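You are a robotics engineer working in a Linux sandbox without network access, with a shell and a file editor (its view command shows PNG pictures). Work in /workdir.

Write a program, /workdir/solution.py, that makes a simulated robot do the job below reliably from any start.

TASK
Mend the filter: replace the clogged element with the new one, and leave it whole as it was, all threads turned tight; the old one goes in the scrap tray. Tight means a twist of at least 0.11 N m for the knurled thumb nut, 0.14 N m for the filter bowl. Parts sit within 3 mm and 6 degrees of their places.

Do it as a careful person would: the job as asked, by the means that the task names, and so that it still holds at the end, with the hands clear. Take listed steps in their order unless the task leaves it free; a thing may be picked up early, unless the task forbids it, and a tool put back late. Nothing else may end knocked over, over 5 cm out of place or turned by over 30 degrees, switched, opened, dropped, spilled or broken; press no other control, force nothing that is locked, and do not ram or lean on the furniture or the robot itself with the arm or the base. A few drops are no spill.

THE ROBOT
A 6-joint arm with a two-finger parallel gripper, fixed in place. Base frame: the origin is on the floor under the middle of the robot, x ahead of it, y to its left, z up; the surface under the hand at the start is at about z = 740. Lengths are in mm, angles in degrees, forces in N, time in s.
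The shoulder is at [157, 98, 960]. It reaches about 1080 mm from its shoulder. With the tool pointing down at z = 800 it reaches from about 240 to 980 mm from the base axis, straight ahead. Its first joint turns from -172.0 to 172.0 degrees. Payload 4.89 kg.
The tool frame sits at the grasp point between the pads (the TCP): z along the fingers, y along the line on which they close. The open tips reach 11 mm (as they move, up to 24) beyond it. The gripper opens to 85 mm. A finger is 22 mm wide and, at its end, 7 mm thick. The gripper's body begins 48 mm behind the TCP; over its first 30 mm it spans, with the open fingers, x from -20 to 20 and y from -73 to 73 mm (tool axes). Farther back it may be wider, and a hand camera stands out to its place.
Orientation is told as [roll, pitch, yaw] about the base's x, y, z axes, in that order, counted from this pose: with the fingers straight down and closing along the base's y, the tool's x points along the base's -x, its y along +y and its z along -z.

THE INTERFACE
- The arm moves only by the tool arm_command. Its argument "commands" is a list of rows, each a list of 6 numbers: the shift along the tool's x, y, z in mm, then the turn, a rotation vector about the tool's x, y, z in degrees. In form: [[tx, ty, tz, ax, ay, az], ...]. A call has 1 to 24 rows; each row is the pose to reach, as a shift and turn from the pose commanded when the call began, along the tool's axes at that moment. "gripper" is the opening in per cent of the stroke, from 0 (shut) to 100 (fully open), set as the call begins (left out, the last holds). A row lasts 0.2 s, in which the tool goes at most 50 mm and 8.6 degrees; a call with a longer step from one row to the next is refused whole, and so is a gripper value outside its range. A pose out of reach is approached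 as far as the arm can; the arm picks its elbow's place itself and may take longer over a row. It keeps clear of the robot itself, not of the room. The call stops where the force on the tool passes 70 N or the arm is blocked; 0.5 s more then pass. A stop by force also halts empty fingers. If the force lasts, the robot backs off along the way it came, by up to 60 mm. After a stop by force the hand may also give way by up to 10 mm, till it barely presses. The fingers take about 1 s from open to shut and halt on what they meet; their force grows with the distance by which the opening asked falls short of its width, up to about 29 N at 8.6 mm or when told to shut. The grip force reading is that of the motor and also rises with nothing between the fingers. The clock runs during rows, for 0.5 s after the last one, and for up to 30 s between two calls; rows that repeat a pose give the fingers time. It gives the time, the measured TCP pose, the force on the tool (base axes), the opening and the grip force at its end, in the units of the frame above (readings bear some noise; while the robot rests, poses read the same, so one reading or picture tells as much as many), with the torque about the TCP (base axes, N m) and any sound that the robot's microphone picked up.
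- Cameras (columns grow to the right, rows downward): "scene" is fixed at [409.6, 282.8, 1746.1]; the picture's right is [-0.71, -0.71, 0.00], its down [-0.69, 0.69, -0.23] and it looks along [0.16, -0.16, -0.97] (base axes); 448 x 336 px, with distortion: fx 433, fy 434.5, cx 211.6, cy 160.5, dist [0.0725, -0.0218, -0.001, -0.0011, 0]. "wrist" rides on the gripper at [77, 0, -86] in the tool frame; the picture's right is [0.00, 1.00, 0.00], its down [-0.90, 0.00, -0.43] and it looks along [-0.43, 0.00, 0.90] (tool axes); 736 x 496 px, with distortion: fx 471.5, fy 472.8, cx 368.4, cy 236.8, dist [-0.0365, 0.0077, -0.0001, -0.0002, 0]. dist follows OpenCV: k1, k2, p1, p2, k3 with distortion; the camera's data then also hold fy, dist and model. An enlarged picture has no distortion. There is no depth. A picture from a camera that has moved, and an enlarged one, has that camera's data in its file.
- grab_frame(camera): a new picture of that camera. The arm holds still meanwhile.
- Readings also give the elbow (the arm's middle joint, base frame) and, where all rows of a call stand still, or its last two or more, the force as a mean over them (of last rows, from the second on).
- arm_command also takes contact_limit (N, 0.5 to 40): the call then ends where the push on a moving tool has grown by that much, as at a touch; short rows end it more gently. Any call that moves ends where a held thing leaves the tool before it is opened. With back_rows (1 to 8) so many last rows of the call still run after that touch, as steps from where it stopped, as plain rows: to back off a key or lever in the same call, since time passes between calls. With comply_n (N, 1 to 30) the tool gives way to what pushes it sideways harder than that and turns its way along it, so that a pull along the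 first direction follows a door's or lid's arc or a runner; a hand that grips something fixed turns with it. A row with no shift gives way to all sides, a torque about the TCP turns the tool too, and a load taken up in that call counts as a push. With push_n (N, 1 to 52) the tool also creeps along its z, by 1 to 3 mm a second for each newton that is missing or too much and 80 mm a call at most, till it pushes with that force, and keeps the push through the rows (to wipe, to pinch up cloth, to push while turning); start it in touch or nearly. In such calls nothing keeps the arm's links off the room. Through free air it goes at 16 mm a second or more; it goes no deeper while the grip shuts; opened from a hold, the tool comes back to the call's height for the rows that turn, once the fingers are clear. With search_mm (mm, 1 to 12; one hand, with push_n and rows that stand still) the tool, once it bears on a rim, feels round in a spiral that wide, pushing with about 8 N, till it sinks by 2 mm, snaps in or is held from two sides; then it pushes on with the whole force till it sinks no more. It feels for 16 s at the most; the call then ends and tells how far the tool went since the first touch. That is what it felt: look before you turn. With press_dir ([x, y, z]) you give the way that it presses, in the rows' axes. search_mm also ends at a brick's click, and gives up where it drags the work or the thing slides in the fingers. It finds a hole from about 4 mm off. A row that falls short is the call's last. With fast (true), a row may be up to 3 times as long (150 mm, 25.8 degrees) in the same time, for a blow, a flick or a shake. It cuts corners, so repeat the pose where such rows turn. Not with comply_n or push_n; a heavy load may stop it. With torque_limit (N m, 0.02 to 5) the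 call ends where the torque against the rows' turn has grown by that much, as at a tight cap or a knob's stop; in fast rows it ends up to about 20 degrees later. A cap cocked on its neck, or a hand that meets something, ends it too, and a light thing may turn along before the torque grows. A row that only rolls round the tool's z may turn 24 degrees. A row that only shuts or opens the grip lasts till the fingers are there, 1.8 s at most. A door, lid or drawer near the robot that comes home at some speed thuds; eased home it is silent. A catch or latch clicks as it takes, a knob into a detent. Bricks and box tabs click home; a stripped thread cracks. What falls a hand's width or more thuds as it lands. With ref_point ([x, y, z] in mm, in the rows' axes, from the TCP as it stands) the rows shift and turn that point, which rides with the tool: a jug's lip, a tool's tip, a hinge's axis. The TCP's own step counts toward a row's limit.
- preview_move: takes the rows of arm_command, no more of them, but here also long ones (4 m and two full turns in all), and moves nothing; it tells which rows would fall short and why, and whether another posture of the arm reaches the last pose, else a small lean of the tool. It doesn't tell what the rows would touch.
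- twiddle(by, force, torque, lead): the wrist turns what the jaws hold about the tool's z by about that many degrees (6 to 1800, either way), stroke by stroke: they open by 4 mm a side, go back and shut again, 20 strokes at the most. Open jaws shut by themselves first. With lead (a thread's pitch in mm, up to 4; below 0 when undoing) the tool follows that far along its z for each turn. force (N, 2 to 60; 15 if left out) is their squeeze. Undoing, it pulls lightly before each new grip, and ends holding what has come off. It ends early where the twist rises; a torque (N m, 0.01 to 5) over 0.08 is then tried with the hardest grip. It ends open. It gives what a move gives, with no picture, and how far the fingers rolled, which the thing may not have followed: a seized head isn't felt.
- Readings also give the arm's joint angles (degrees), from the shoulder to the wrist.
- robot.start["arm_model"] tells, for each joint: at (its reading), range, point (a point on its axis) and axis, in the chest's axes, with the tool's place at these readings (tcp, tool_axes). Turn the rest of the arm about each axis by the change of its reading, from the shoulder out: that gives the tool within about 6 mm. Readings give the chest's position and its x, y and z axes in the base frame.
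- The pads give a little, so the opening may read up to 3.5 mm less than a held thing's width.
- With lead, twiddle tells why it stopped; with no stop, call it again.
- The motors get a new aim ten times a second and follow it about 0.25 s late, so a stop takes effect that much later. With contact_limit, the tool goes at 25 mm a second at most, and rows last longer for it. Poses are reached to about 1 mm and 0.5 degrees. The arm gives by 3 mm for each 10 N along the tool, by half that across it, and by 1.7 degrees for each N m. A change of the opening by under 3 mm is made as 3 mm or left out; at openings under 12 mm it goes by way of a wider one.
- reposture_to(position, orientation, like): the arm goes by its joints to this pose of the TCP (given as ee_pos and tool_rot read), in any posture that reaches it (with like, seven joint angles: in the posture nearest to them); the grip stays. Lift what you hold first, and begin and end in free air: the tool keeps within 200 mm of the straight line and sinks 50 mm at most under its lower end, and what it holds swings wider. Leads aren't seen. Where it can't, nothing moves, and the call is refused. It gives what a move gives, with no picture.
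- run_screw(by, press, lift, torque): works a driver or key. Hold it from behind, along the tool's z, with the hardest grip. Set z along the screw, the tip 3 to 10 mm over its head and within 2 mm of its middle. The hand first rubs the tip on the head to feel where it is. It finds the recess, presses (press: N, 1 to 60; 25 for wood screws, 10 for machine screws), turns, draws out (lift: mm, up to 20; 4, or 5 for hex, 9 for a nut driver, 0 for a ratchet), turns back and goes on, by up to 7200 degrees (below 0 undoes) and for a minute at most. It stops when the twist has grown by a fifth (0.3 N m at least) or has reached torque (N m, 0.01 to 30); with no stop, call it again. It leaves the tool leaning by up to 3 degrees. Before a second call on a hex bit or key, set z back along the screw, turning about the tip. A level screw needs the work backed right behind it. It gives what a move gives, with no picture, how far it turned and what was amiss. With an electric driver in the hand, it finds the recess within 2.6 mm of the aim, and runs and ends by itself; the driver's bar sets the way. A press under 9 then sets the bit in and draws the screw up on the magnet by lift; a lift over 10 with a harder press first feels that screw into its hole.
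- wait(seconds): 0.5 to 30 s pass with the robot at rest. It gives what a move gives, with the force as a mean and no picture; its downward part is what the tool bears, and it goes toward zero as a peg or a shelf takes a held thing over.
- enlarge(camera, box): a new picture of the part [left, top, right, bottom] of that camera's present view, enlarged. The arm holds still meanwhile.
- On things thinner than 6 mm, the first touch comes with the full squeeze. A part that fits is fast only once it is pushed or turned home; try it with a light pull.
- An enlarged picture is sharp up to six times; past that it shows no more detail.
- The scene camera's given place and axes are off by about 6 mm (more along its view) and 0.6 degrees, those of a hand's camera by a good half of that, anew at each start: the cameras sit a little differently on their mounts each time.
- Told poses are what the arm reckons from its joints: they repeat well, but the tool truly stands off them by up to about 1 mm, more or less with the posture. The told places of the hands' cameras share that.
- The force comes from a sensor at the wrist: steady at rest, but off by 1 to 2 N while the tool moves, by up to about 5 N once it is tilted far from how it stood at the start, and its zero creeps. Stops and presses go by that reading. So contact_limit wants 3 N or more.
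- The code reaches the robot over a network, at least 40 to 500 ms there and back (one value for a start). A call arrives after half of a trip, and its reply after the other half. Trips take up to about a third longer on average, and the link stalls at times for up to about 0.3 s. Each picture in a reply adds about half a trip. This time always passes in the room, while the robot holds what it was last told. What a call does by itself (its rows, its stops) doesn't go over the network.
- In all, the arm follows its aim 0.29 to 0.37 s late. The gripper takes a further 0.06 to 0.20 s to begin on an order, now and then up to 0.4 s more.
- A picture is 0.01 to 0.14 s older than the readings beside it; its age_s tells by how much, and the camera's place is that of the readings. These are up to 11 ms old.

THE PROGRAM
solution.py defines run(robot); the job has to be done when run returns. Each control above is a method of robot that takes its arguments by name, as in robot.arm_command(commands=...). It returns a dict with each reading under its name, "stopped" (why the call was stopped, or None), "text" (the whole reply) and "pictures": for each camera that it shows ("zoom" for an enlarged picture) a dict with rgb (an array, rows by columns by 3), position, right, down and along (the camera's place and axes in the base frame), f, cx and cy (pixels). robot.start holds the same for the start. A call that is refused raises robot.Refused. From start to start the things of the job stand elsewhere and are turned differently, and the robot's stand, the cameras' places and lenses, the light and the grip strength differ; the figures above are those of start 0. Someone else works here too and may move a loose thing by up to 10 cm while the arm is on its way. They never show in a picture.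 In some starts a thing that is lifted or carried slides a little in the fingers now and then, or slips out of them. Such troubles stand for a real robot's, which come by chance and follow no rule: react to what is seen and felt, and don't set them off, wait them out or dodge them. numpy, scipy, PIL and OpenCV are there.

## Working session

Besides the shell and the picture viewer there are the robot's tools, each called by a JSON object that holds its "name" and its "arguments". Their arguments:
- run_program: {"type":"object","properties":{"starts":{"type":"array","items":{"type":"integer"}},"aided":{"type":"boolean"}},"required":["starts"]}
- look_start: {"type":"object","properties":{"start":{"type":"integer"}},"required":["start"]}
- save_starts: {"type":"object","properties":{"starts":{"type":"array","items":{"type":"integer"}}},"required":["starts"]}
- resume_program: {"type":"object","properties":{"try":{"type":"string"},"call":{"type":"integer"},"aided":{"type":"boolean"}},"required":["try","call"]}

Start 0 reads:
clock: 0.0
ee_pos: [520.6, -269.8, 1057.5]
tool_rot: [-0.1, 0.0, 0.0]
contact_force: [0.0, 0.0, 0.0]
torque: [0.0, 0.0, 0.0]
gripper_width: 85.2
grip_force: 0.1
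joint angles: [-44.9, 4.5, 0.0, 97.9, 102.4, 90.0, -44.9]
elbow: [89.1, -19.0, 1384.1]
chest position: [0.0, -0.1, 959.9]
chest axes: [[1.0, 0.0, 0.0], [0.0, 1.0, 0.0], [0.0, 0.0, 1.0]]
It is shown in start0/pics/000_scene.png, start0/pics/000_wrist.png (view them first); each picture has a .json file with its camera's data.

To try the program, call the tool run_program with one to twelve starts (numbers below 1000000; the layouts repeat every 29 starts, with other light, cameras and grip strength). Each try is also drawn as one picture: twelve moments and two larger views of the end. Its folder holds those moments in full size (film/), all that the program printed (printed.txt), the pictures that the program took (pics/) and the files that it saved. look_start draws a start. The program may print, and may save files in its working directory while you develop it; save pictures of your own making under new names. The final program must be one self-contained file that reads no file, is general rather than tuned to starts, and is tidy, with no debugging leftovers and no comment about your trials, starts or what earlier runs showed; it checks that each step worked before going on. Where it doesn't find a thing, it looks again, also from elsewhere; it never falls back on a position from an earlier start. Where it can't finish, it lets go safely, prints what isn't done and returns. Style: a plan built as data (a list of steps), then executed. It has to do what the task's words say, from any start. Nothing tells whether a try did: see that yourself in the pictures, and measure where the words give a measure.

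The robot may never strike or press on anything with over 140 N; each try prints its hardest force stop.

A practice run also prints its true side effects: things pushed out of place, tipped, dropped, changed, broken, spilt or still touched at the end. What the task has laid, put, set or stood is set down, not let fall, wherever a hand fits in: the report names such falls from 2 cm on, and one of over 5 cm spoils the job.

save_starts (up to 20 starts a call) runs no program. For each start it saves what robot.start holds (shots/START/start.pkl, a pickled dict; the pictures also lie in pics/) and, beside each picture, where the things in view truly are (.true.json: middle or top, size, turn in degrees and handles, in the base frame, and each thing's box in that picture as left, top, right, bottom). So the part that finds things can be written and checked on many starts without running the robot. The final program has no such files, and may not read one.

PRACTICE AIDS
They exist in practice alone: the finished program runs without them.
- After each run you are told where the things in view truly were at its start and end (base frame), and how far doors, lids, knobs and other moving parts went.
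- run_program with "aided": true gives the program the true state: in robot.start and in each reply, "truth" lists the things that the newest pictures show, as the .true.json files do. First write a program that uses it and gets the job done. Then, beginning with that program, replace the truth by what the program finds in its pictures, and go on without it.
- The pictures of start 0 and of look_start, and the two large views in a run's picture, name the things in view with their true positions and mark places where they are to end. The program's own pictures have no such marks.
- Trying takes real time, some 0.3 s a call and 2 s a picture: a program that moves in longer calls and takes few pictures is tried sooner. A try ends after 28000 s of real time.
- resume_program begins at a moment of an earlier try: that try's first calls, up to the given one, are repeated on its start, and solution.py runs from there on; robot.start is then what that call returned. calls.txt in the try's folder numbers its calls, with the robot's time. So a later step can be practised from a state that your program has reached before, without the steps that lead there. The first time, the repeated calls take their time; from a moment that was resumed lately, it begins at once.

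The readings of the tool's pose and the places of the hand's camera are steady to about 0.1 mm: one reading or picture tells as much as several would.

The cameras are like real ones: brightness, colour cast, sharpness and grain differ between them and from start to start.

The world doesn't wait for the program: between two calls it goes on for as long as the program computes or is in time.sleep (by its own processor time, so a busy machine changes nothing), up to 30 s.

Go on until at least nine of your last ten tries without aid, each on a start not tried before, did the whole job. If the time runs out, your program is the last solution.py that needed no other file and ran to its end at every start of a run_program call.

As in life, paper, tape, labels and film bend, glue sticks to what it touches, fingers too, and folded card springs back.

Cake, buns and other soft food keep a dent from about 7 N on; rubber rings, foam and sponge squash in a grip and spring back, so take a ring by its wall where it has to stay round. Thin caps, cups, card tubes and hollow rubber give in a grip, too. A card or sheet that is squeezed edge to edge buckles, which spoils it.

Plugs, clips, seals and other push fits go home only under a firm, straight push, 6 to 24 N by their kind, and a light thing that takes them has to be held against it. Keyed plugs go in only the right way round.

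```bash
cd /workdir && ls -laR . | head -50 && cat start0/pics/*.json; nproc; free -g; python3 -V; pip list 2>/dev/null
```

```text
.:
total 16
drwxr-xr-x  4 agent agent 4096 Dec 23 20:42 .
drwxr-xr-x 22 root  root  4096 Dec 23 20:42 ..
drwxr-xr-x  2 agent agent 4096 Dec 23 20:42 pics
drwxr-xr-x  3 agent agent 4096 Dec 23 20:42 start0

./pics:
total 8
drwxr-xr-x 2 agent agent 4096 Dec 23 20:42 .
drwxr-xr-x 4 agent agent 4096 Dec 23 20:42 ..

./start0:
total 12
drwxr-xr-x 3 agent agent 4096 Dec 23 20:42 .
drwxr-xr-x 4 agent agent 4096 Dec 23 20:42 ..
drwxr-xr-x 2 agent agent 4096 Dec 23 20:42 pics

./start0/pics:
total 660
drwxr-xr-x 2 agent agent   4096 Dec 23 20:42 .
drwxr-xr-x 3 agent agent   4096 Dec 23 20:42 ..
-rw-r--r-- 1 agent agent    276 Jan  1  1970 000_scene.json
-rw-r--r-- 1 agent agent 212509 Jan  1  1970 000_scene.png
-rw-r--r-- 1 agent agent    276 Jan  1  1970 000_wrist.json
-rw-r--r-- 1 agent agent 444452 Jan  1  1970 000_wrist.png
{"position": [409.6, 282.8, 1746.1], "right": [-0.7081, -0.7061, 0.0], "down": [-0.6868, 0.6887, -0.2325], "along": [0.1642, -0.1646, -0.9726], "f": 433.0, "cx": 211.6, "cy": 160.5, "fy": 434.5, "dist": [0.0725, -0.0218, -0.001, -0.0011, 0], "model": "radial", "age_s": 0.021}{"position": [443.8, -269.9, 1144.1], "right": [0.0015, 1.0, -0.0016], "down": [0.9026, -0.0007, 0.4305], "along": [0.4305, -0.0021, -0.9026], "f": 471.5, "cx": 368.4, "cy": 236.8, "fy": 472.8, "dist": [-0.0365, 0.0077, -0.0001, -0.0002, 0], "model": "radial", "age_s": 0.035}2
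               total        used        free      shared  buff/cache   available
Mem:               3           0           3           0           0           3
Swap:              0           0           0
Python 3.13.15
```

View /workdir/start0/pics/000_scene.png

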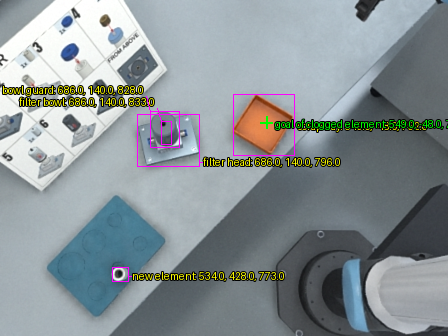

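View /workdir/start0/pics/000_wrist.png

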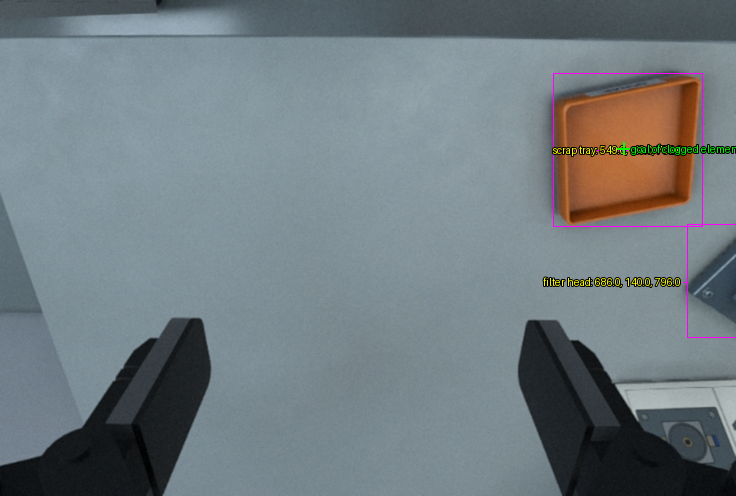

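{"name": "save_starts", "arguments": {"starts": [0,1,2,3,4,5,6,7,8,9,10,11,12,13,14,15,16,17,18,19]}}

```text
shots/0: start.pkl, pics/000_scene.true.json, pics/000_wrist.true.json
shots/1: start.pkl, pics/000_scene.true.json, pics/000_wrist.true.json
shots/2: start.pkl, pics/000_scene.true.json, pics/000_wrist.true.json
shots/3: start.pkl, pics/000_scene.true.json, pics/000_wrist.true.json
shots/4: start.pkl, pics/000_scene.true.json, pics/000_wrist.true.json
shots/5: start.pkl, pics/000_scene.true.json, pics/000_wrist.true.json
shots/6: start.pkl, pics/000_scene.true.json, pics/000_wrist.true.json
shots/7: start.pkl, pics/000_scene.true.json, pics/000_wrist.true.json
shots/8: start.pkl, pics/000_scene.true.json, pics/000_wrist.true.json
shots/9: start.pkl, pics/000_scene.true.json, pics/000_wrist.true.json
shots/10: start.pkl, pics/000_scene.true.json, pics/000_wrist.true.json
shots/11: start.pkl, pics/000_scene.true.json, pics/000_wrist.true.json
shots/12: start.pkl, pics/000_scene.true.json, pics/000_wrist.true.json
shots/13: start.pkl, pics/000_scene.true.json, pics/000_wrist.true.json
shots/14: start.pkl, pics/000_scene.true.json, pics/000_wrist.true.json
shots/15: start.pkl, pics/000_scene.true.json, pics/000_wrist.true.json
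shots/16: start.pkl, pics/000_scene.true.json, pics/000_wrist.true.json
shots/17: start.pkl, pics/000_scene.true.json, pics/000_wrist.true.json
shots/18: start.pkl, pics/000_scene.true.json, pics/000_wrist.true.json
shots/19: start.pkl, pics/000_scene.true.json, pics/000_wrist.true.json
```

{"name": "look_start", "arguments": {"start": 1}}

```text
clock: 0.0
ee_pos: [362.5, 408.5, 1065.7]
tool_rot: [0.0, 0.0, 0.0]
contact_force: [0.0, 0.0, 0.0]
torque: [0.0, 0.0, 0.0]
gripper_width: 85.1
grip_force: 0.1
joint angles: [38.2, 0.8, 0.0, 100.5, 101.3, 90.0, 38.2]
elbow: [61.0, 8.9, 1385.2]
chest position: [-0.0, -0.1, 959.9]
chest axes: [[1.0, 0.0, 0.0], [0.0, 1.0, 0.0], [0.0, 0.0, 1.0]]
pictures: runs/002_start1/pics/000_scene.png, runs/002_start1/pics/000_wrist.png
```

```bash
cd /workdir && for i in 0 1 2 3; do cat shots/$i/pics/000_scene.true.json; echo; echo; done; python3 -c "
import pickle
d=pickle.load(open('shots/0/start.pkl','rb'))
for k,v in d.items():
    if k!='pictures': print(k,v)
for k,v in d['pictures'].items():
    print(k,{a:(b if a!='rgb' else b.shape) for a,b in v.items()})
import numpy,scipy,cv2,PIL
print(numpy.__version__,scipy.__version__,cv2.__version__,PIL.__version__)
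"
```

```text
{"time_s": 0.0, "things": [{"name": "filter head", "centre": [686.0, 140.0, 796.0], "size": [130.0, 100.0, 112.0], "yaw": -121.0, "tilt": 0, "foot_top_z": [740.0, 852.0], "box": [137, 114, 199, 166]}, {"name": "new element", "centre": [534.0, 428.0, 773.0], "size": [28.0, 28.0, 38.0], "yaw": -107.0, "tilt": 0, "foot_top_z": [754.0, 792.0], "box": [112, 267, 128, 281]}, {"name": "filter bowl", "centre": [686.0, 140.0, 833.0], "size": [49.0, 49.0, 93.0], "yaw": -121.0, "tilt": 0, "foot_top_z": [786.0, 879.0], "box": [161, 121, 171, 144]}, {"name": "bowl guard", "centre": [686.0, 140.0, 828.0], "size": [56.0, 56.0, 84.0], "yaw": -121.0, "tilt": 0, "foot_top_z": [786.0, 870.0], "box": [150, 111, 179, 147]}, {"name": "scrap tray", "top": [549.0, -48.0, 744.0], "size": [104.0, 104.0], "yaw": -78.0}, {"name": "scrap tray", "centre": [549.0, -48.0, 752.0], "size": [110.0, 110.0, 25.0], "yaw": -78.0, "tilt": 0, "foot_top_z": [740.0, 765.0], "box": [233, 94, 294, 155]}]}

{"time_s": 0.0, "things": [{"name": "filter head", "centre": [707.0, 168.0, 796.0], "size": [130.0, 100.0, 112.0], "yaw": -80.0, "tilt": 0, "foot_top_z": [740.0, 852.0], "box": [178, 140, 246, 200]}, {"name": "new element", "centre": [733.0, 416.0, 773.0], "size": [28.0, 28.0, 38.0], "yaw": 15.0, "tilt": 0, "foot_top_z": [754.0, 792.0], "box": [134, 90, 147, 107]}, {"name": "filter bowl", "centre": [707.0, 168.0, 833.0], "size": [49.0, 49.0, 93.0], "yaw": -80.0, "tilt": 0, "foot_top_z": [786.0, 879.0], "box": [204, 146, 223, 171]}, {"name": "bowl guard", "centre": [707.0, 168.0, 828.0], "size": [56.0, 56.0, 84.0], "yaw": -80.0, "tilt": 0, "foot_top_z": [786.0, 870.0], "box": [198, 139, 225, 176]}, {"name": "scrap tray", "top": [710.0, -13.0, 744.0], "size": [104.0, 104.0], "yaw": -128.0}]}

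{"time_s": 0.0, "things": [{"name": "filter head", "centre": [670.0, 170.0, 796.0], "size": [130.0, 100.0, 112.0], "yaw": -71.0, "tilt": 0, "foot_top_z": [740.0, 852.0], "box": [198, 150, 255, 201]}, {"name": "new element", "centre": [671.0, 434.0, 773.0], "size": [28.0, 28.0, 38.0], "yaw": 131.0, "tilt": 0, "foot_top_z": [754.0, 792.0], "box": [159, 102, 170, 117]}, {"name": "filter bowl", "centre": [670.0, 170.0, 833.0], "size": [49.0, 49.0, 93.0], "yaw": -71.0, "tilt": 0, "foot_top_z": [786.0, 879.0], "box": [222, 156, 232, 176]}, {"name": "bowl guard", "centre": [670.0, 170.0, 828.0], "size": [56.0, 56.0, 84.0], "yaw": -71.0, "tilt": 0, "foot_top_z": [786.0, 870.0], "box": [217, 149, 241, 180]}, {"name": "scrap tray", "top": [614.0, -1.0, 744.0], "size": [104.0, 104.0], "yaw": -92.0}, {"name": "filter service board", "centre": [720.0, 421.0, 747.0], "size": [220.0, 160.0, 14.0], "yaw": -97.0, "tilt": 0, "foot_top_z": [740.0, 754.0], "box": [138, 68, 222, 148]}]}

{"time_s": 0.0, "things": [{"name": "filter head", "centre": [880.0, 155.0, 796.0], "size": [130.0, 100.0, 112.0], "yaw": -72.0, "tilt": 0, "foot_top_z": [740.0, 852.0], "box": [163, 108, 235, 173]}, {"name": "new element", "centre": [869.0, 302.0, 754.0], "size": [28.0, 28.0, 38.0], "yaw": 17.0, "tilt": 90, "foot_top_z": [735.0, 773.0], "box": [127, 152, 148, 172]}, {"name": "filter bowl", "centre": [880.0, 155.0, 833.0], "size": [49.0, 49.0, 93.0], "yaw": -72.0, "tilt": 0, "foot_top_z": [786.0, 879.0], "box": [187, 114, 208, 139]}, {"name": "bowl guard", "centre": [880.0, 155.0, 828.0], "size": [56.0, 56.0, 84.0], "yaw": -72.0, "tilt": 0, "foot_top_z": [786.0, 870.0], "box": [185, 106, 212, 146]}, {"name": "scrap tray", "top": [744.0, -21.0, 744.0], "size": [104.0, 104.0], "yaw": -91.0}, {"name": "scrap tray",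 "centre": [744.0, -21.0, 752.0], "size": [110.0, 110.0, 25.0], "yaw": -91.0, "tilt": 0, "foot_top_z": [740.0, 765.0], "box": [262, 143, 326, 203]}]}

stopped None
text clock: 0.0
ee_pos: [520.6, -269.8, 1057.5]
tool_rot: [-0.1, 0.0, 0.0]
contact_force: [0.0, 0.0, 0.0]
torque: [0.0, 0.0, 0.0]
gripper_width: 85.2
grip_force: 0.1
joint angles: [-44.9, 4.5, 0.0, 97.9, 102.4, 90.0, -44.9]
elbow: [89.1, -19.0, 1384.1]
chest position: [0.0, -0.1, 959.9]
chest axes: [[1.0, 0.0, 0.0], [0.0, 1.0, 0.0], [0.0, 0.0, 1.0]]
clock 0.0
ee_pos [520.6, -269.8, 1057.5]
tool_rot [-0.1, 0.0, 0.0]
contact_force [0.0, 0.0, 0.0]
torque [0.0, 0.0, 0.0]
gripper_width 85.2
grip_force 0.1
joint angles [-44.9, 4.5, 0.0, 97.9, 102.4, 90.0, -44.9]
elbow [89.1, -19.0, 1384.1]
chest position [0.0, -0.1, 959.9]
chest axes [[1.0, 0.0, 0.0], [0.0, 1.0, 0.0], [0.0, 0.0, 1.0]]
arm_model {'at': [-44.89, 4.53, 0.0, 97.86, 102.44, 90.02, -44.87], 'range': [[-170.0, 170.0], [-95.0, 112.0], [0.0, 0.0], [2.0, 164.0], [-66.0, 273.0], [-170.0, 170.0], [-175.0, 175.0]], 'point': [[60.0, 0.0, 0.0], [157.4, 97.8, 0.0], [157.4, 97.8, 0.0], [88.7, -18.7, 423.7], [360.0, -288.9, 339.6], [449.6, -199.0, 339.6], [520.5, -269.6, 239.7]], 'axis': [[0.0, 0.0, 1.0], [0.7057, 0.7085, 0.0], [0.0, 0.0, 0.0], [0.7057, 0.7085, 0.0], [-0.7057, -0.7085, 0.0], [-0.7085, 0.7057, -0.001], [0.0004, -0.001, -1.0]], 'slides': [False, False, False, False, False, False, False], 'tcp': [520.6, -269.8, 97.6], 'tool_axes': [[-1.0, 0.0002, -0.0004], [0.0002, 1.0, -0.001], [0.0004, -0.001, -1.0]]}
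scene {'position': array([ 409.6,  282.8, 1746.1]), 'right': array([-0.7081, -0.7061,  0.    ]), 'down': array([-0.6868,  0.6887, -0.2325]), 'along': array([ 0.1642, -0.1646, -0.9726]), 'f': 433.0, 'cx': 211.6, 'cy': 160.5, 'fy': 434.5, 'dist': array([ 0.0725, -0.0218, -0.001 , -0.0011,  0.    ]), 'model': 'radial', 'age_s': 0.021, 'rgb': (336, 448, 3)}
wrist {'position': array([ 443.8, -269.9, 1144.1]), 'right': array([ 0.0015,  1.    , -0.0016]), 'down': array([ 9.026e-01, -7.000e-04,  4.305e-01]), 'along': array([ 0.4305, -0.0021, -0.9026]), 'f': 471.5, 'cx': 368.4, 'cy': 236.8, 'fy': 472.8, 'dist': array([-0.0365,  0.0077, -0.0001, -0.0002,  0.    ]), 'model': 'radial', 'age_s': 0.035, 'rgb': (496, 736, 3)}
2.3.5 1.16.1 4.12.0 12.3.0
```

```bash
cd /workdir && python3 -c "
from PIL import Image
W=Image.new('RGB',(448*4,336*5))
for i in range(20):
    W.paste(Image.open(f'shots/{i}/pics/000_scene.png'),((i%4)*448,(i//4)*336))
W.save('pics/all_scene.png')
"
```

```text
(no output)
```

View /workdir/pics/all_scene.png

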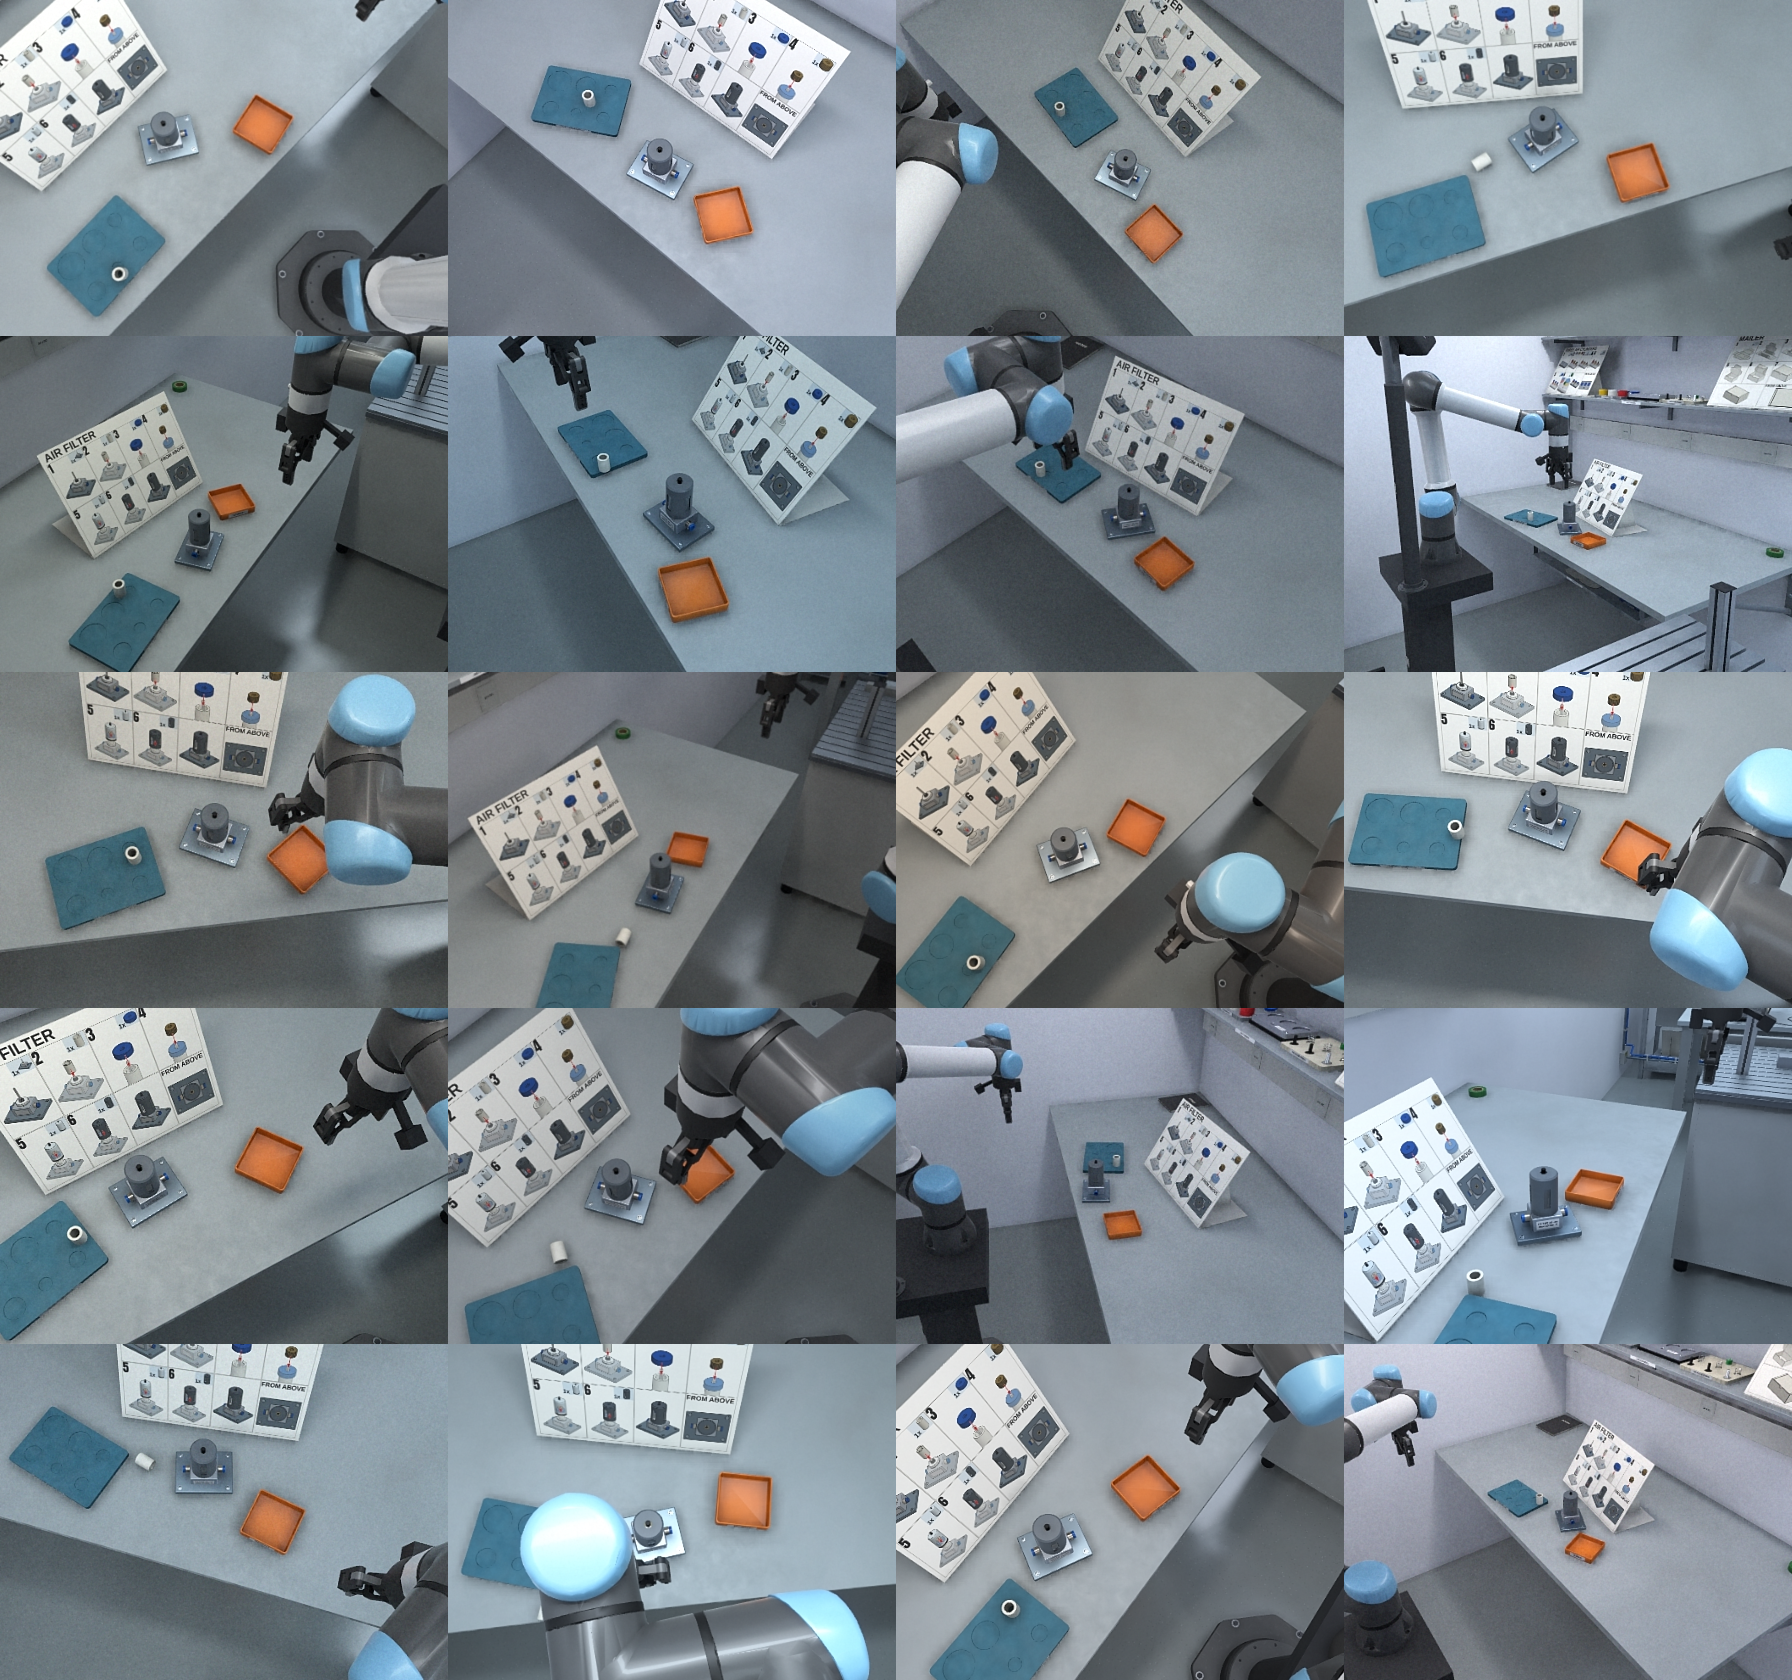

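{"name": "save_starts", "arguments": {"starts": [20,21,22,23,24,25,26,27,28,29,30,31,32,33,34,35,36,37,38,39]}}

```text
shots/20: start.pkl, pics/000_scene.true.json, pics/000_wrist.true.json
shots/21: start.pkl, pics/000_scene.true.json, pics/000_wrist.true.json
shots/22: start.pkl, pics/000_scene.true.json, pics/000_wrist.true.json
shots/23: start.pkl, pics/000_scene.true.json, pics/000_wrist.true.json
shots/24: start.pkl, pics/000_scene.true.json, pics/000_wrist.true.json
shots/25: start.pkl, pics/000_scene.true.json, pics/000_wrist.true.json
shots/26: start.pkl, pics/000_scene.true.json, pics/000_wrist.true.json
shots/27: start.pkl, pics/000_scene.true.json, pics/000_wrist.true.json
shots/28: start.pkl, pics/000_scene.true.json, pics/000_wrist.true.json
shots/29: start.pkl, pics/000_scene.true.json, pics/000_wrist.true.json
shots/30: start.pkl, pics/000_scene.true.json, pics/000_wrist.true.json
shots/31: start.pkl, pics/000_scene.true.json, pics/000_wrist.true.json
shots/32: start.pkl, pics/000_scene.true.json, pics/000_wrist.true.json
shots/33: start.pkl, pics/000_scene.true.json, pics/000_wrist.true.json
shots/34: start.pkl, pics/000_scene.true.json, pics/000_wrist.true.json
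shots/35: start.pkl, pics/000_scene.true.json, pics/000_wrist.true.json
shots/36: start.pkl, pics/000_scene.true.json, pics/000_wrist.true.json
shots/37: start.pkl, pics/000_scene.true.json, pics/000_wrist.true.json
shots/38: start.pkl, pics/000_scene.true.json, pics/000_wrist.true.json
shots/39: start.pkl, pics/000_scene.true.json, pics/000_wrist.true.json
```

```bash
cd /workdir && cat > lay.py <<'E'
import json,pickle,glob,numpy as np
for i in range(40):
    try: d=pickle.load(open(f'shots/{i}/start.pkl','rb'))
    except: continue
    T={}
    for c in ('scene','wrist'):
        for t in json.load(open(f'shots/{i}/pics/000_{c}.true.json'))['things']:
            T[t['name']]=t
    s=f"{i:2d} ee{np.round(d['ee_pos']).astype(int).tolist()} sh{d['chest position'][2]:.0f} "
    for n in ('filter head','new element','scrap tray','filter service board'):
        if n in T:
            t=T[n]; s+=f"| {n.split()[-1]} {[int(v) for v in t.get('centre',t.get('top'))]} y{t['yaw']:.0f} t{t.get('tilt')} "
    s+=str([k for k in T if k not in ('filter head','new element','scrap tray','filter service board','filter bowl','bowl guard')])
    print(s)
E
python3 lay.py
```

```text
 0 ee[521, -270, 1058] sh960 | head [686, 140, 796] y-121 t0 | element [534, 428, 773] y-107 t0 | tray [549, -48, 752] y-78 t0 []
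 1 ee[362, 408, 1066] sh960 | head [707, 168, 796] y-80 t0 | element [733, 416, 773] y15 t0 | tray [710, -13, 744] y-128 tNone []
 2 ee[390, 413, 1006] sh960 | head [670, 170, 796] y-71 t0 | element [671, 434, 773] y131 t0 | tray [614, -1, 744] y-92 tNone | board [720, 421, 747] y-97 t0 []
 3 ee[502, -122, 1094] sh960 | head [880, 155, 796] y-72 t0 | element [869, 302, 754] y17 t90 | tray [744, -21, 752] y-91 t0 []
 4 ee[538, 156, 1081] sh960 | head [754, 212, 796] y-74 t0 | element [832, 442, 773] y162 t0 | tray [777, 13, 752] y-126 t0 ['clogged element']
 5 ee[524, 362, 1041] sh960 | head [668, 212, 796] y-82 t0 | element [597, 441, 773] y-169 t0 | tray [601, 51, 752] y-105 t0 | board [636, 547, 747] y-89 t0 []
 6 ee[561, 105, 1084] sh960 | head [746, 55, 796] y-34 t0 | element [690, 359, 773] y17 t0 | tray [710, -106, 752] y-95 t0 | board [740, 342, 747] y-90 t0 ['clogged element']
 7 ee[510, -93, 1026] sh960 | head [704, 112, 796] y-118 t0 | element [614, 310, 773] y46 t0 | tray [678, -65, 752] y-84 t0 []
 8 ee[547, 42, 1034] sh960 | head [646, 186, 796] y-116 t0 | element [616, 361, 773] y171 t0 | tray [574, 6, 752] y-55 t0 ['clogged element']
 9 ee[542, -143, 1106] sh960 | head [664, 225, 796] y-78 t0 | element [665, 405, 754] y-170 t90 | tray [673, 47, 752] y-75 t0 ['clogged element']
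10 ee[464, 250, 1040] sh960 | head [764, 271, 796] y-113 t0 | element [719, 577, 773] y86 t0 | tray [697, 105, 752] y-74 t0 ['baffle disc', 'clogged element']
11 ee[585, -86, 1034] sh960 | head [801, 146, 796] y-105 t0 | element [745, 322, 773] y-135 t0 | tray [745, -52, 752] y-115 t0 []
12 ee[559, 34, 1003] sh960 | head [705, 353, 796] y-84 t0 | element [676, 509, 773] y32 t0 | tray [651, 100, 752] y-54 t0 []
13 ee[602, 42, 1110] sh960 | head [760, 70, 796] y-156 t0 | element [769, 242, 754] y59 t90 | tray [667, -82, 752] y-101 t0 ['clogged element']
14 ee[268, 345, 1024] sh960 | head [547, 214, 796] y-102 t0 | element [658, 360, 773] y148 t0 | tray [593, 6, 744] y-92 tNone ['baffle disc', 'clogged element']
15 ee[437, -53, 1019] sh960 | head [698, 205, 796] y-145 t0 | element [737, 415, 759] y25 t0 | tray [640, 45, 752] y-90 t0 ['clogged element']
16 ee[512, -90, 1044] sh960 | head [732, 244, 796] y-74 t0 | element [717, 379, 754] y-16 t90 | tray [661, 66, 752] y-101 t0 ['clogged element']
17 ee[536, 181, 1078] sh960 | head [653, 126, 796] y-83 t0 | element [529, 338, 754] y73 t90 | tray [707, -77, 744] y-102 tNone | board [662, 375, 747] y-107 t0 ['knurled thumb nut', 'clogged element']
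18 ee[515, -106, 1030] sh960 | head [656, 169, 796] y-117 t0 | element [635, 319, 773] y-62 t0 | tray [584, -52, 752] y-103 t0 ['baffle disc', 'clogged element']
19 ee[316, 424, 1082] sh960 | head [829, 191, 796] y-114 t0 | element [787, 349, 773] y-112 t0 | tray [773, 21, 744] y-66 tNone []
20 ee[538, -188, 1047] sh960 | head [611, 185, 796] y-63 t0 | element [673, 457, 773] y-114 t0 | tray [687, 19, 752] y-95 t0 ['clogged element']
21 ee[319, 521, 1106] sh960 | head [689, 236, 796] y-87 t0 | element [627, 518, 754] y64 t90 | tray [697, 69, 744] y-82 tNone []
22 ee[375, 290, 1110] sh960 | head [699, 305, 796] y-134 t0 | element [666, 567, 773] y111 t0 | tray [684, 139, 744] y-107 tNone []
23 ee[549, -51, 1077] sh960 | head [694, 282, 796] y-108 t0 | element [663, 442, 773] y-162 t0 | tray [728, 99, 752] y-82 t0 ['baffle disc', 'clogged element']
24 ee[540, 147, 1057] sh960 | head [812, 264, 796] y-106 t0 | element [646, 403, 754] y87 t90 | tray [713, 100, 752] y-91 t0 ['clogged element']
25 ee[387, 287, 1103] sh960 | head [715, 136, 796] y-117 t0 | element [782, 388, 773] y44 t0 | tray [796, -26, 744] y-80 tNone ['baffle disc', 'clogged element']
26 ee[513, -183, 1013] sh960 | head [668, 283, 796] y-63 t0 | element [761, 517, 773] y-156 t0 | tray [746, 112, 744] y-61 tNone []
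27 ee[375, 460, 1021] sh960 | head [723, 251, 796] y-131 t0 | element [749, 506, 773] y-16 t0 | tray [690, 95, 744] y-90 tNone ['clogged element']
28 ee[445, -45, 1042] sh960 | head [750, 185, 796] y-112 t0 | element [784, 389, 773] y151 t0 | tray [758, 11, 752] y-110 t0 []
29 ee[501, 316, 1074] sh960 | head [686, 140, 796] y-121 t0 | element [534, 428, 773] y-107 t0 | tray [549, -48, 744] y-78 tNone | board [590, 423, 747] y-87 t0 ['clogged element']
30 ee[489, -170, 1073] sh960 | head [707, 168, 796] y-80 t0 | element [733, 416, 773] y15 t0 | tray [710, -13, 752] y-128 t0 ['clogged element']
31 ee[572, 276, 1064] sh960 | head [670, 170, 796] y-71 t0 | element [671, 434, 773] y131 t0 | tray [614, -1, 752] y-92 t0 | board [720, 421, 747] y-97 t0 ['clogged element', 'air filter leaflet']
32 ee[366, 369, 1070] sh960 | head [880, 155, 796] y-72 t0 | element [869, 302, 754] y17 t90 | tray [744, -21, 744] y-91 tNone []
33 ee[410, 246, 1099] sh960 | head [754, 212, 796] y-74 t0 | element [832, 442, 773] y162 t0 | tray [777, 13, 744] y-126 tNone ['baffle disc', 'clogged element']
34 ee[496, -265, 1060] sh960 | head [668, 212, 796] y-82 t0 | element [597, 441, 773] y-169 t0 | tray [601, 51, 744] y-105 tNone []
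35 ee[533, 76, 1071] sh960 | head [746, 55, 796] y-34 t0 | element [690, 359, 773] y17 t0 | tray [710, -106, 752] y-95 t0 ['baffle disc', 'clogged element']
36 ee[422, 396, 1071] sh960 | head [704, 112, 796] y-118 t0 | element [614, 310, 773] y46 t0 | tray [678, -65, 744] y-84 tNone | board [639, 348, 747] y-73 t0 ['clogged element']
37 ee[543, -21, 1004] sh960 | head [646, 186, 796] y-116 t0 | element [616, 361, 773] y171 t0 | tray [574, 6, 752] y-55 t0 ['baffle disc', 'clogged element']
38 ee[609, -68, 1046] sh960 | head [664, 225, 796] y-78 t0 | element [665, 405, 754] y-170 t90 | tray [673, 47, 752] y-75 t0 ['clogged element']
39 ee[517, -158, 1088] sh960 | head [764, 271, 796] y-113 t0 | element [719, 577, 773] y86 t0 | tray [697, 105, 744] y-74 tNone []
```

```bash
cd /workdir && python3 - <<'E'
import json
seen={}
for i in range(40):
    for c in ('scene','wrist'):
        for t in json.load(open(f'shots/{i}/pics/000_{c}.true.json'))['things']:
            if t['name'] not in seen or t['name'] in('air filter leaflet',):
                seen[t['name']]=t; print(i,c,t)
E
python3 -c "
from PIL import Image
W=Image.new('RGB',(368*5,248*8))
for i in range(40):
    W.paste(Image.open(f'shots/{i}/pics/000_wrist.png').resize((368,248)),((i%5)*368,(i//5)*248))
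W.save('pics/all_wrist.png')
"
```

```text
0 scene {'name': 'filter head', 'centre': [686.0, 140.0, 796.0], 'size': [130.0, 100.0, 112.0], 'yaw': -121.0, 'tilt': 0, 'foot_top_z': [740.0, 852.0], 'box': [137, 114, 199, 166]}
0 scene {'name': 'new element', 'centre': [534.0, 428.0, 773.0], 'size': [28.0, 28.0, 38.0], 'yaw': -107.0, 'tilt': 0, 'foot_top_z': [754.0, 792.0], 'box': [112, 267, 128, 281]}
0 scene {'name': 'filter bowl', 'centre': [686.0, 140.0, 833.0], 'size': [49.0, 49.0, 93.0], 'yaw': -121.0, 'tilt': 0, 'foot_top_z': [786.0, 879.0], 'box': [161, 121, 171, 144]}
0 scene {'name': 'bowl guard', 'centre': [686.0, 140.0, 828.0], 'size': [56.0, 56.0, 84.0], 'yaw': -121.0, 'tilt': 0, 'foot_top_z': [786.0, 870.0], 'box': [150, 111, 179, 147]}
0 scene {'name': 'scrap tray', 'top': [549.0, -48.0, 744.0], 'size': [104.0, 104.0], 'yaw': -78.0}
2 scene {'name': 'filter service board', 'centre': [720.0, 421.0, 747.0], 'size': [220.0, 160.0, 14.0], 'yaw': -97.0, 'tilt': 0, 'foot_top_z': [740.0, 754.0], 'box': [138, 68, 222, 148]}
4 scene {'name': 'clogged element', 'centre': [754.0, 212.0, 815.0], 'size': [28.0, 28.0, 38.0], 'yaw': -74.0, 'tilt': 0, 'foot_top_z': [796.0, 834.0], 'box': [194, 194, 199, 204]}
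10 scene {'name': 'baffle disc', 'centre': [764.0, 271.0, 839.0], 'size': [36.0, 36.0, 11.0], 'yaw': -113.0, 'tilt': 0, 'foot_top_z': [834.0, 845.0]}
17 scene {'name': 'knurled thumb nut', 'centre': [653.0, 126.0, 851.0], 'size': [22.0, 22.0, 13.0], 'yaw': -83.0, 'tilt': 0, 'foot_top_z': [845.0, 858.0]}
31 scene {'name': 'air filter leaflet', 'centre': [957.0, 283.0, 873.0], 'size': [420.0, 193.0, 265.0], 'yaw': -97.0, 'tilt': 0, 'foot_top_z': [740.0, 1005.0], 'box': [-31, 11, 160, 259]}
31 wrist {'name': 'air filter leaflet', 'centre': [957.0, 283.0, 873.0], 'size': [420.0, 193.0, 265.0], 'yaw': -97.0, 'tilt': 0, 'foot_top_z': [740.0, 1005.0], 'box': [151, 355, 584, 501]}
```

View /workdir/pics/all_wrist.png

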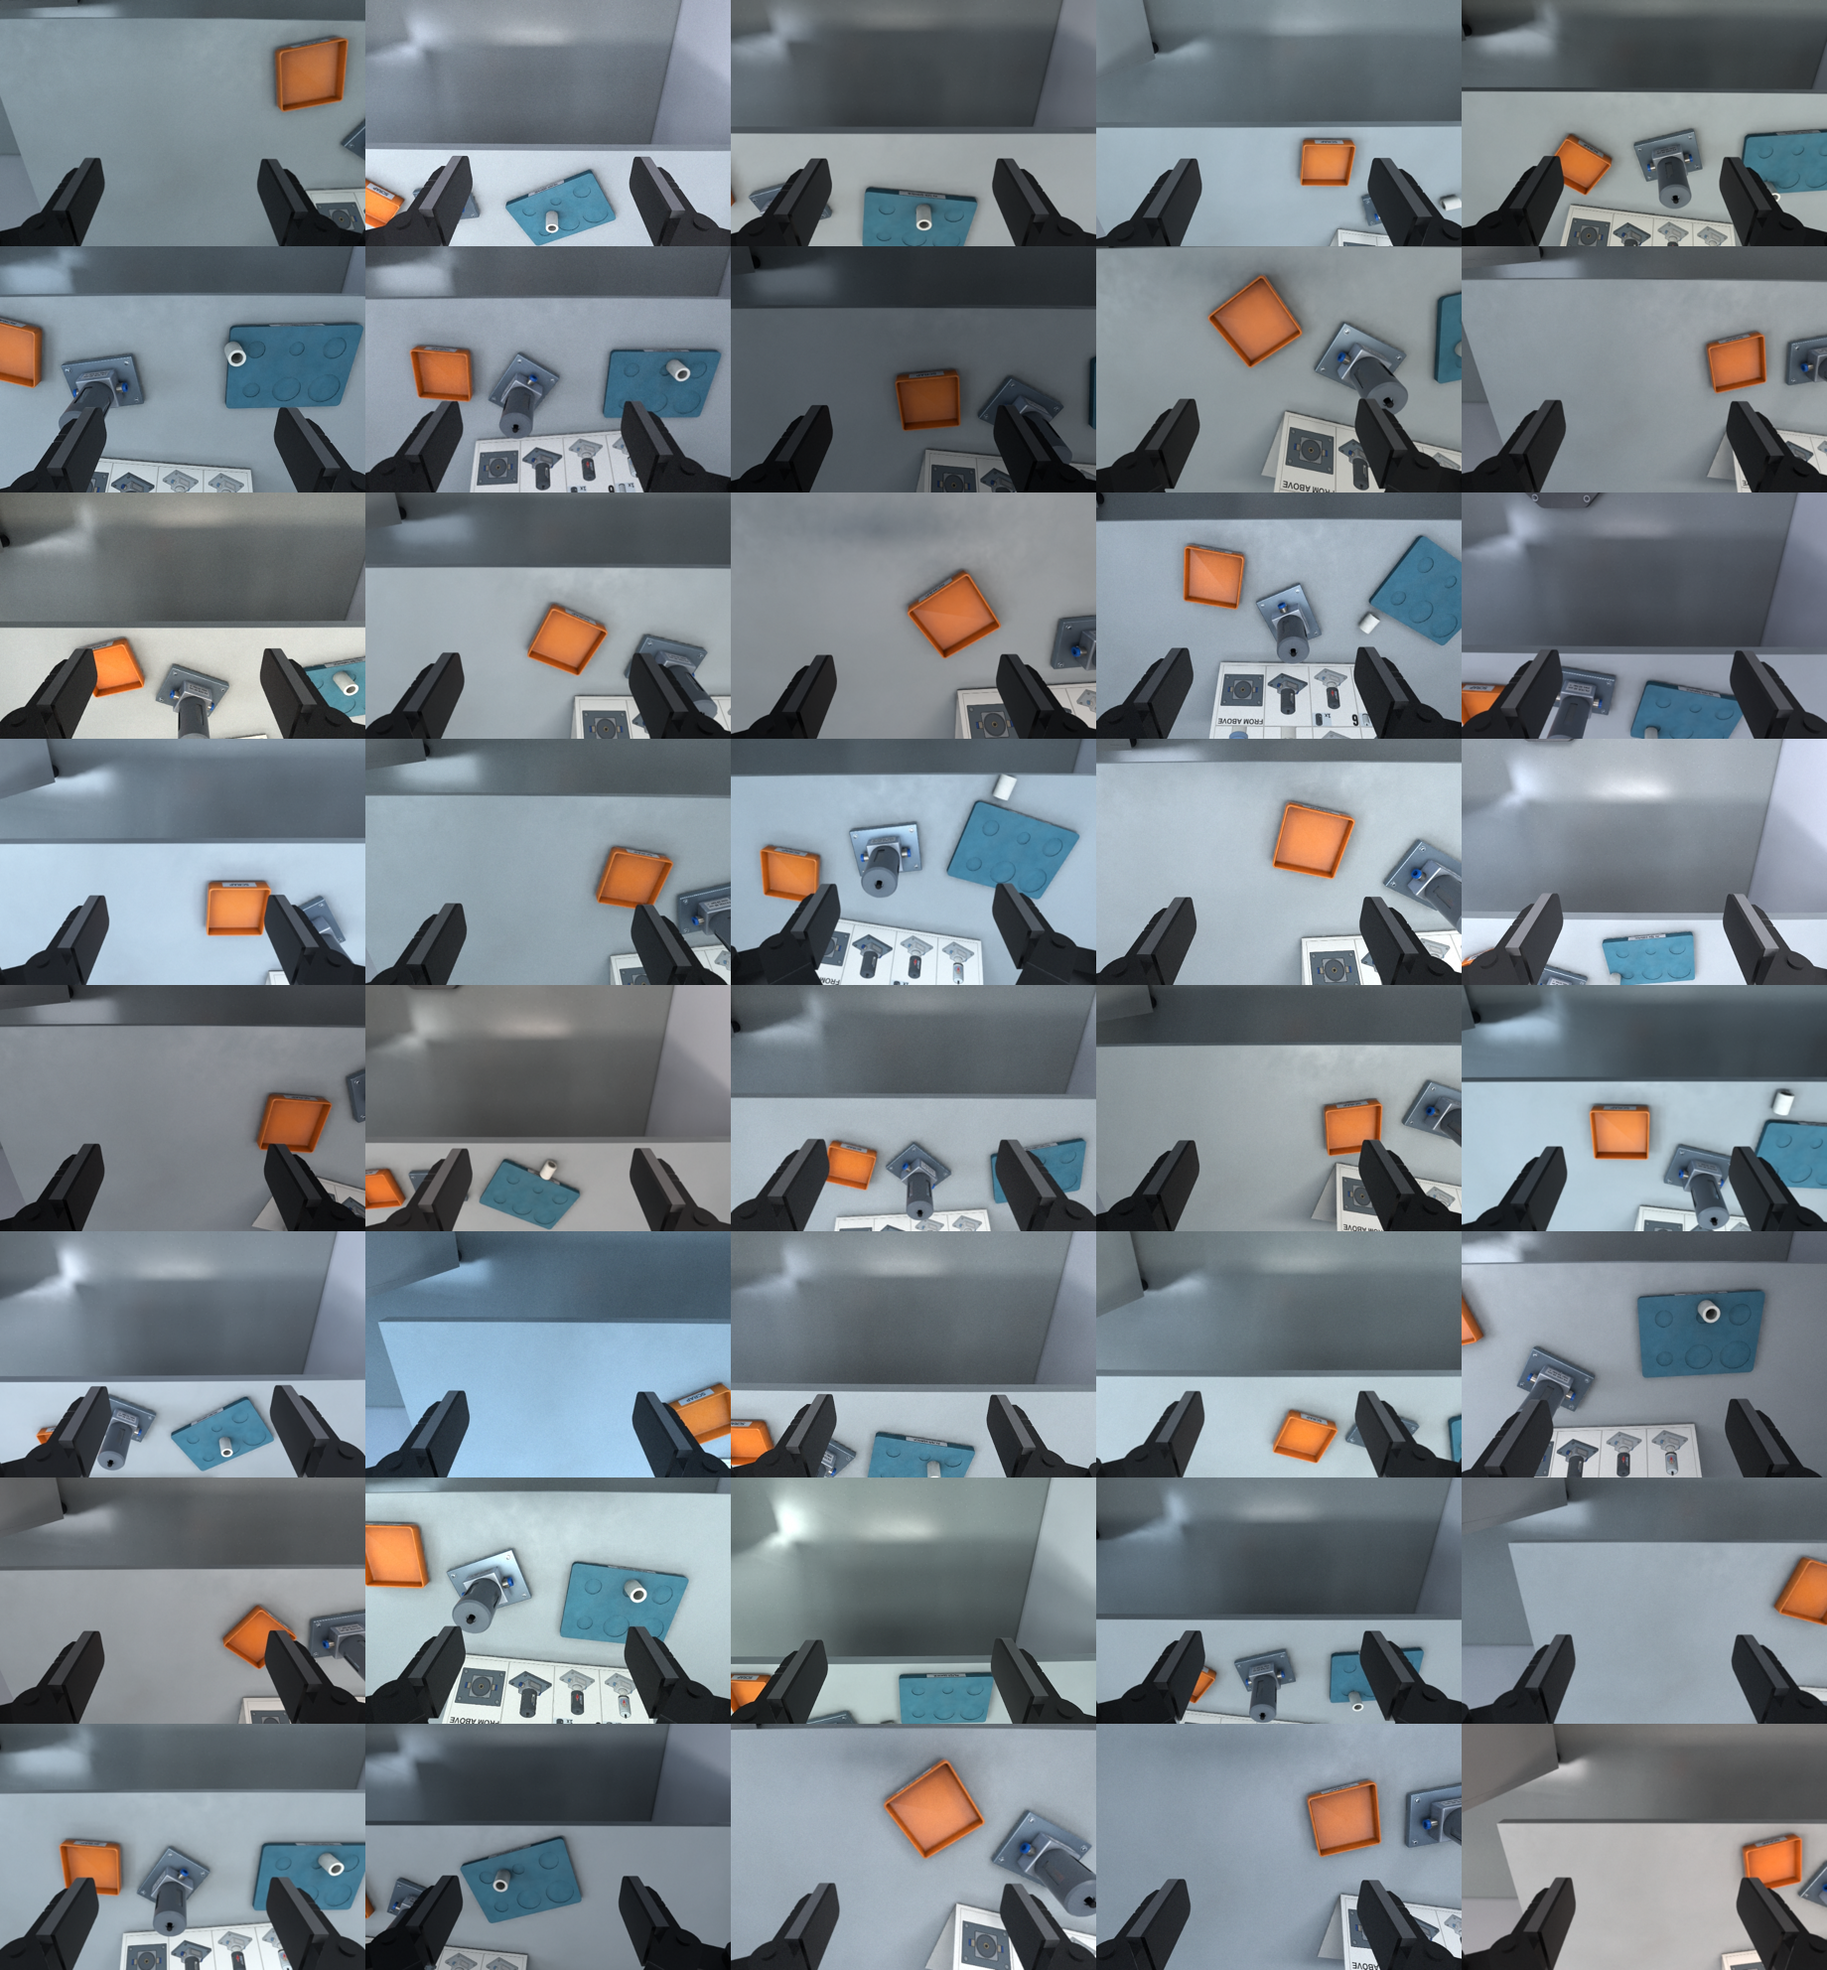

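```bash
mkdir -p /workdir/dev && cd /workdir && cat > dev/base.py <<'E'
import numpy as np, cv2, pickle
from scipy.spatial.transform import Rotation as Rot
R0 = np.diag([-1.0, 1.0, -1.0])
def rot_of(rpy): return Rot.from_euler('xyz', rpy, degrees=True).as_matrix() @ R0
def rpy_of(R): return Rot.from_matrix(R @ R0).as_euler('xyz', degrees=True)
def down(yaw=0.0, pitch=0.0):
    return (Rot.from_euler('z', yaw, degrees=True) * Rot.from_euler('y', pitch, degrees=True)).as_matrix() @ R0
class Arm:
    def __init__(s, robot):
        s.r = robot; s.last = robot.start; s.n = 0
    @property
    def p(s): return np.array(s.last['ee_pos'], float)
    @property
    def R(s): return rot_of(s.last['tool_rot'])
    def call(s, name, **k):
        r = getattr(s.r, name)(**k)
        s.n += 1
        if 'ee_pos' in r: s.last = r
        if 'ee_pos' in r:
            print(s.n, name, {a: b for a, b in k.items() if a != 'commands'}, 't', r['clock'], 'p', r['ee_pos'], 'r', r['tool_rot'], 'F', r['contact_force'], 'T', r['torque'], 'w', r['gripper_width'], 'g', r['grip_force'], 'j6', r['joint angles'][-1], 'STOP' if r['stopped'] else '', r['stopped'] or '')
            extra=[l for l in r['text'].split('\n') if l.split(':')[0] not in ('clock','ee_pos','tool_rot','contact_force','torque','gripper_width','grip_force','joint angles','elbow','chest position','chest axes')]
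            if extra: print('     ', extra)
        return r
    def move(s, p, R=None, step=45.0, turn=8.0, hold=0, **k):
        p = np.array(p, float)
        R = s.R if R is None else R
        while True:
            d = s.R.T @ (p - s.p)
            w = Rot.from_matrix(s.R.T @ R).as_rotvec(degrees=True)
            n = max(1, int(np.ceil(max(np.linalg.norm(d) / step, np.linalg.norm(w) / turn))))
            m = min(n, 24 - hold)
            rows = [list(map(float, np.r_[d, w] * (i + 1) / n)) for i in range(m)]
            if m == n: rows += [rows[-1]] * hold
            r = s.call('arm_command', commands=rows, **k)
            if m == n or r['stopped']: return r
    def grip(s, pct, n=1):
        return s.call('arm_command', commands=[[0] * 6] * n, gripper=pct)
def truth(r):
    return {t['name']: t for t in r.get('truth', [])} if isinstance(r.get('truth'), list) else r.get('truth')
def cam_pose(target, dist, yaw, pitch):
    R = down(yaw, pitch)
    along = R @ np.array([-0.43, 0, 0.903])
    return np.array(target) - dist * along - R @ np.array([77, 0, -86.0]), R
E
cat > dev/e1.py <<'E'
def run(robot):
    a = Arm(robot)
    print(robot.start['truth'])
    H = np.array([686, 140, 0.])
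    a.move([600, 200, 1060], down(0))
    r=a.move([680, 250, 1040], down(0, -30))
    print(r.keys(), r['pictures'].keys())
    a.call('enlarge', camera='wrist', box=[100, 0, 636, 360])
    a.call('enlarge', camera='wrist', box=[100, 0, 400, 200])
    a.call('enlarge', camera='wrist', box=[350, 0, 650, 200])
    a.call('enlarge', camera='wrist', box=[100, 150, 400, 350])
    a.call('enlarge', camera='wrist', box=[350, 150, 650, 350])
    p, R = cam_pose(H + [0, 0, 830], 260, 0, -25)
    a.move(p + [0, 0, 100], R)
    a.move(p, R)
    a.move(p + [0, 0, 100], R)
    p, R = cam_pose(H + [0, 0, 830], 260, -31, -25)
    a.move(p, R)
    a.move(p + [0, 0, 100], R)
    r=a.move(H + [0, 0, 930], down(0))
    print(r['truth'])
    a.move([560, 423, 900], down(0))
E
cat dev/base.py dev/e1.py > solution.py
```

```text
(no output)
```

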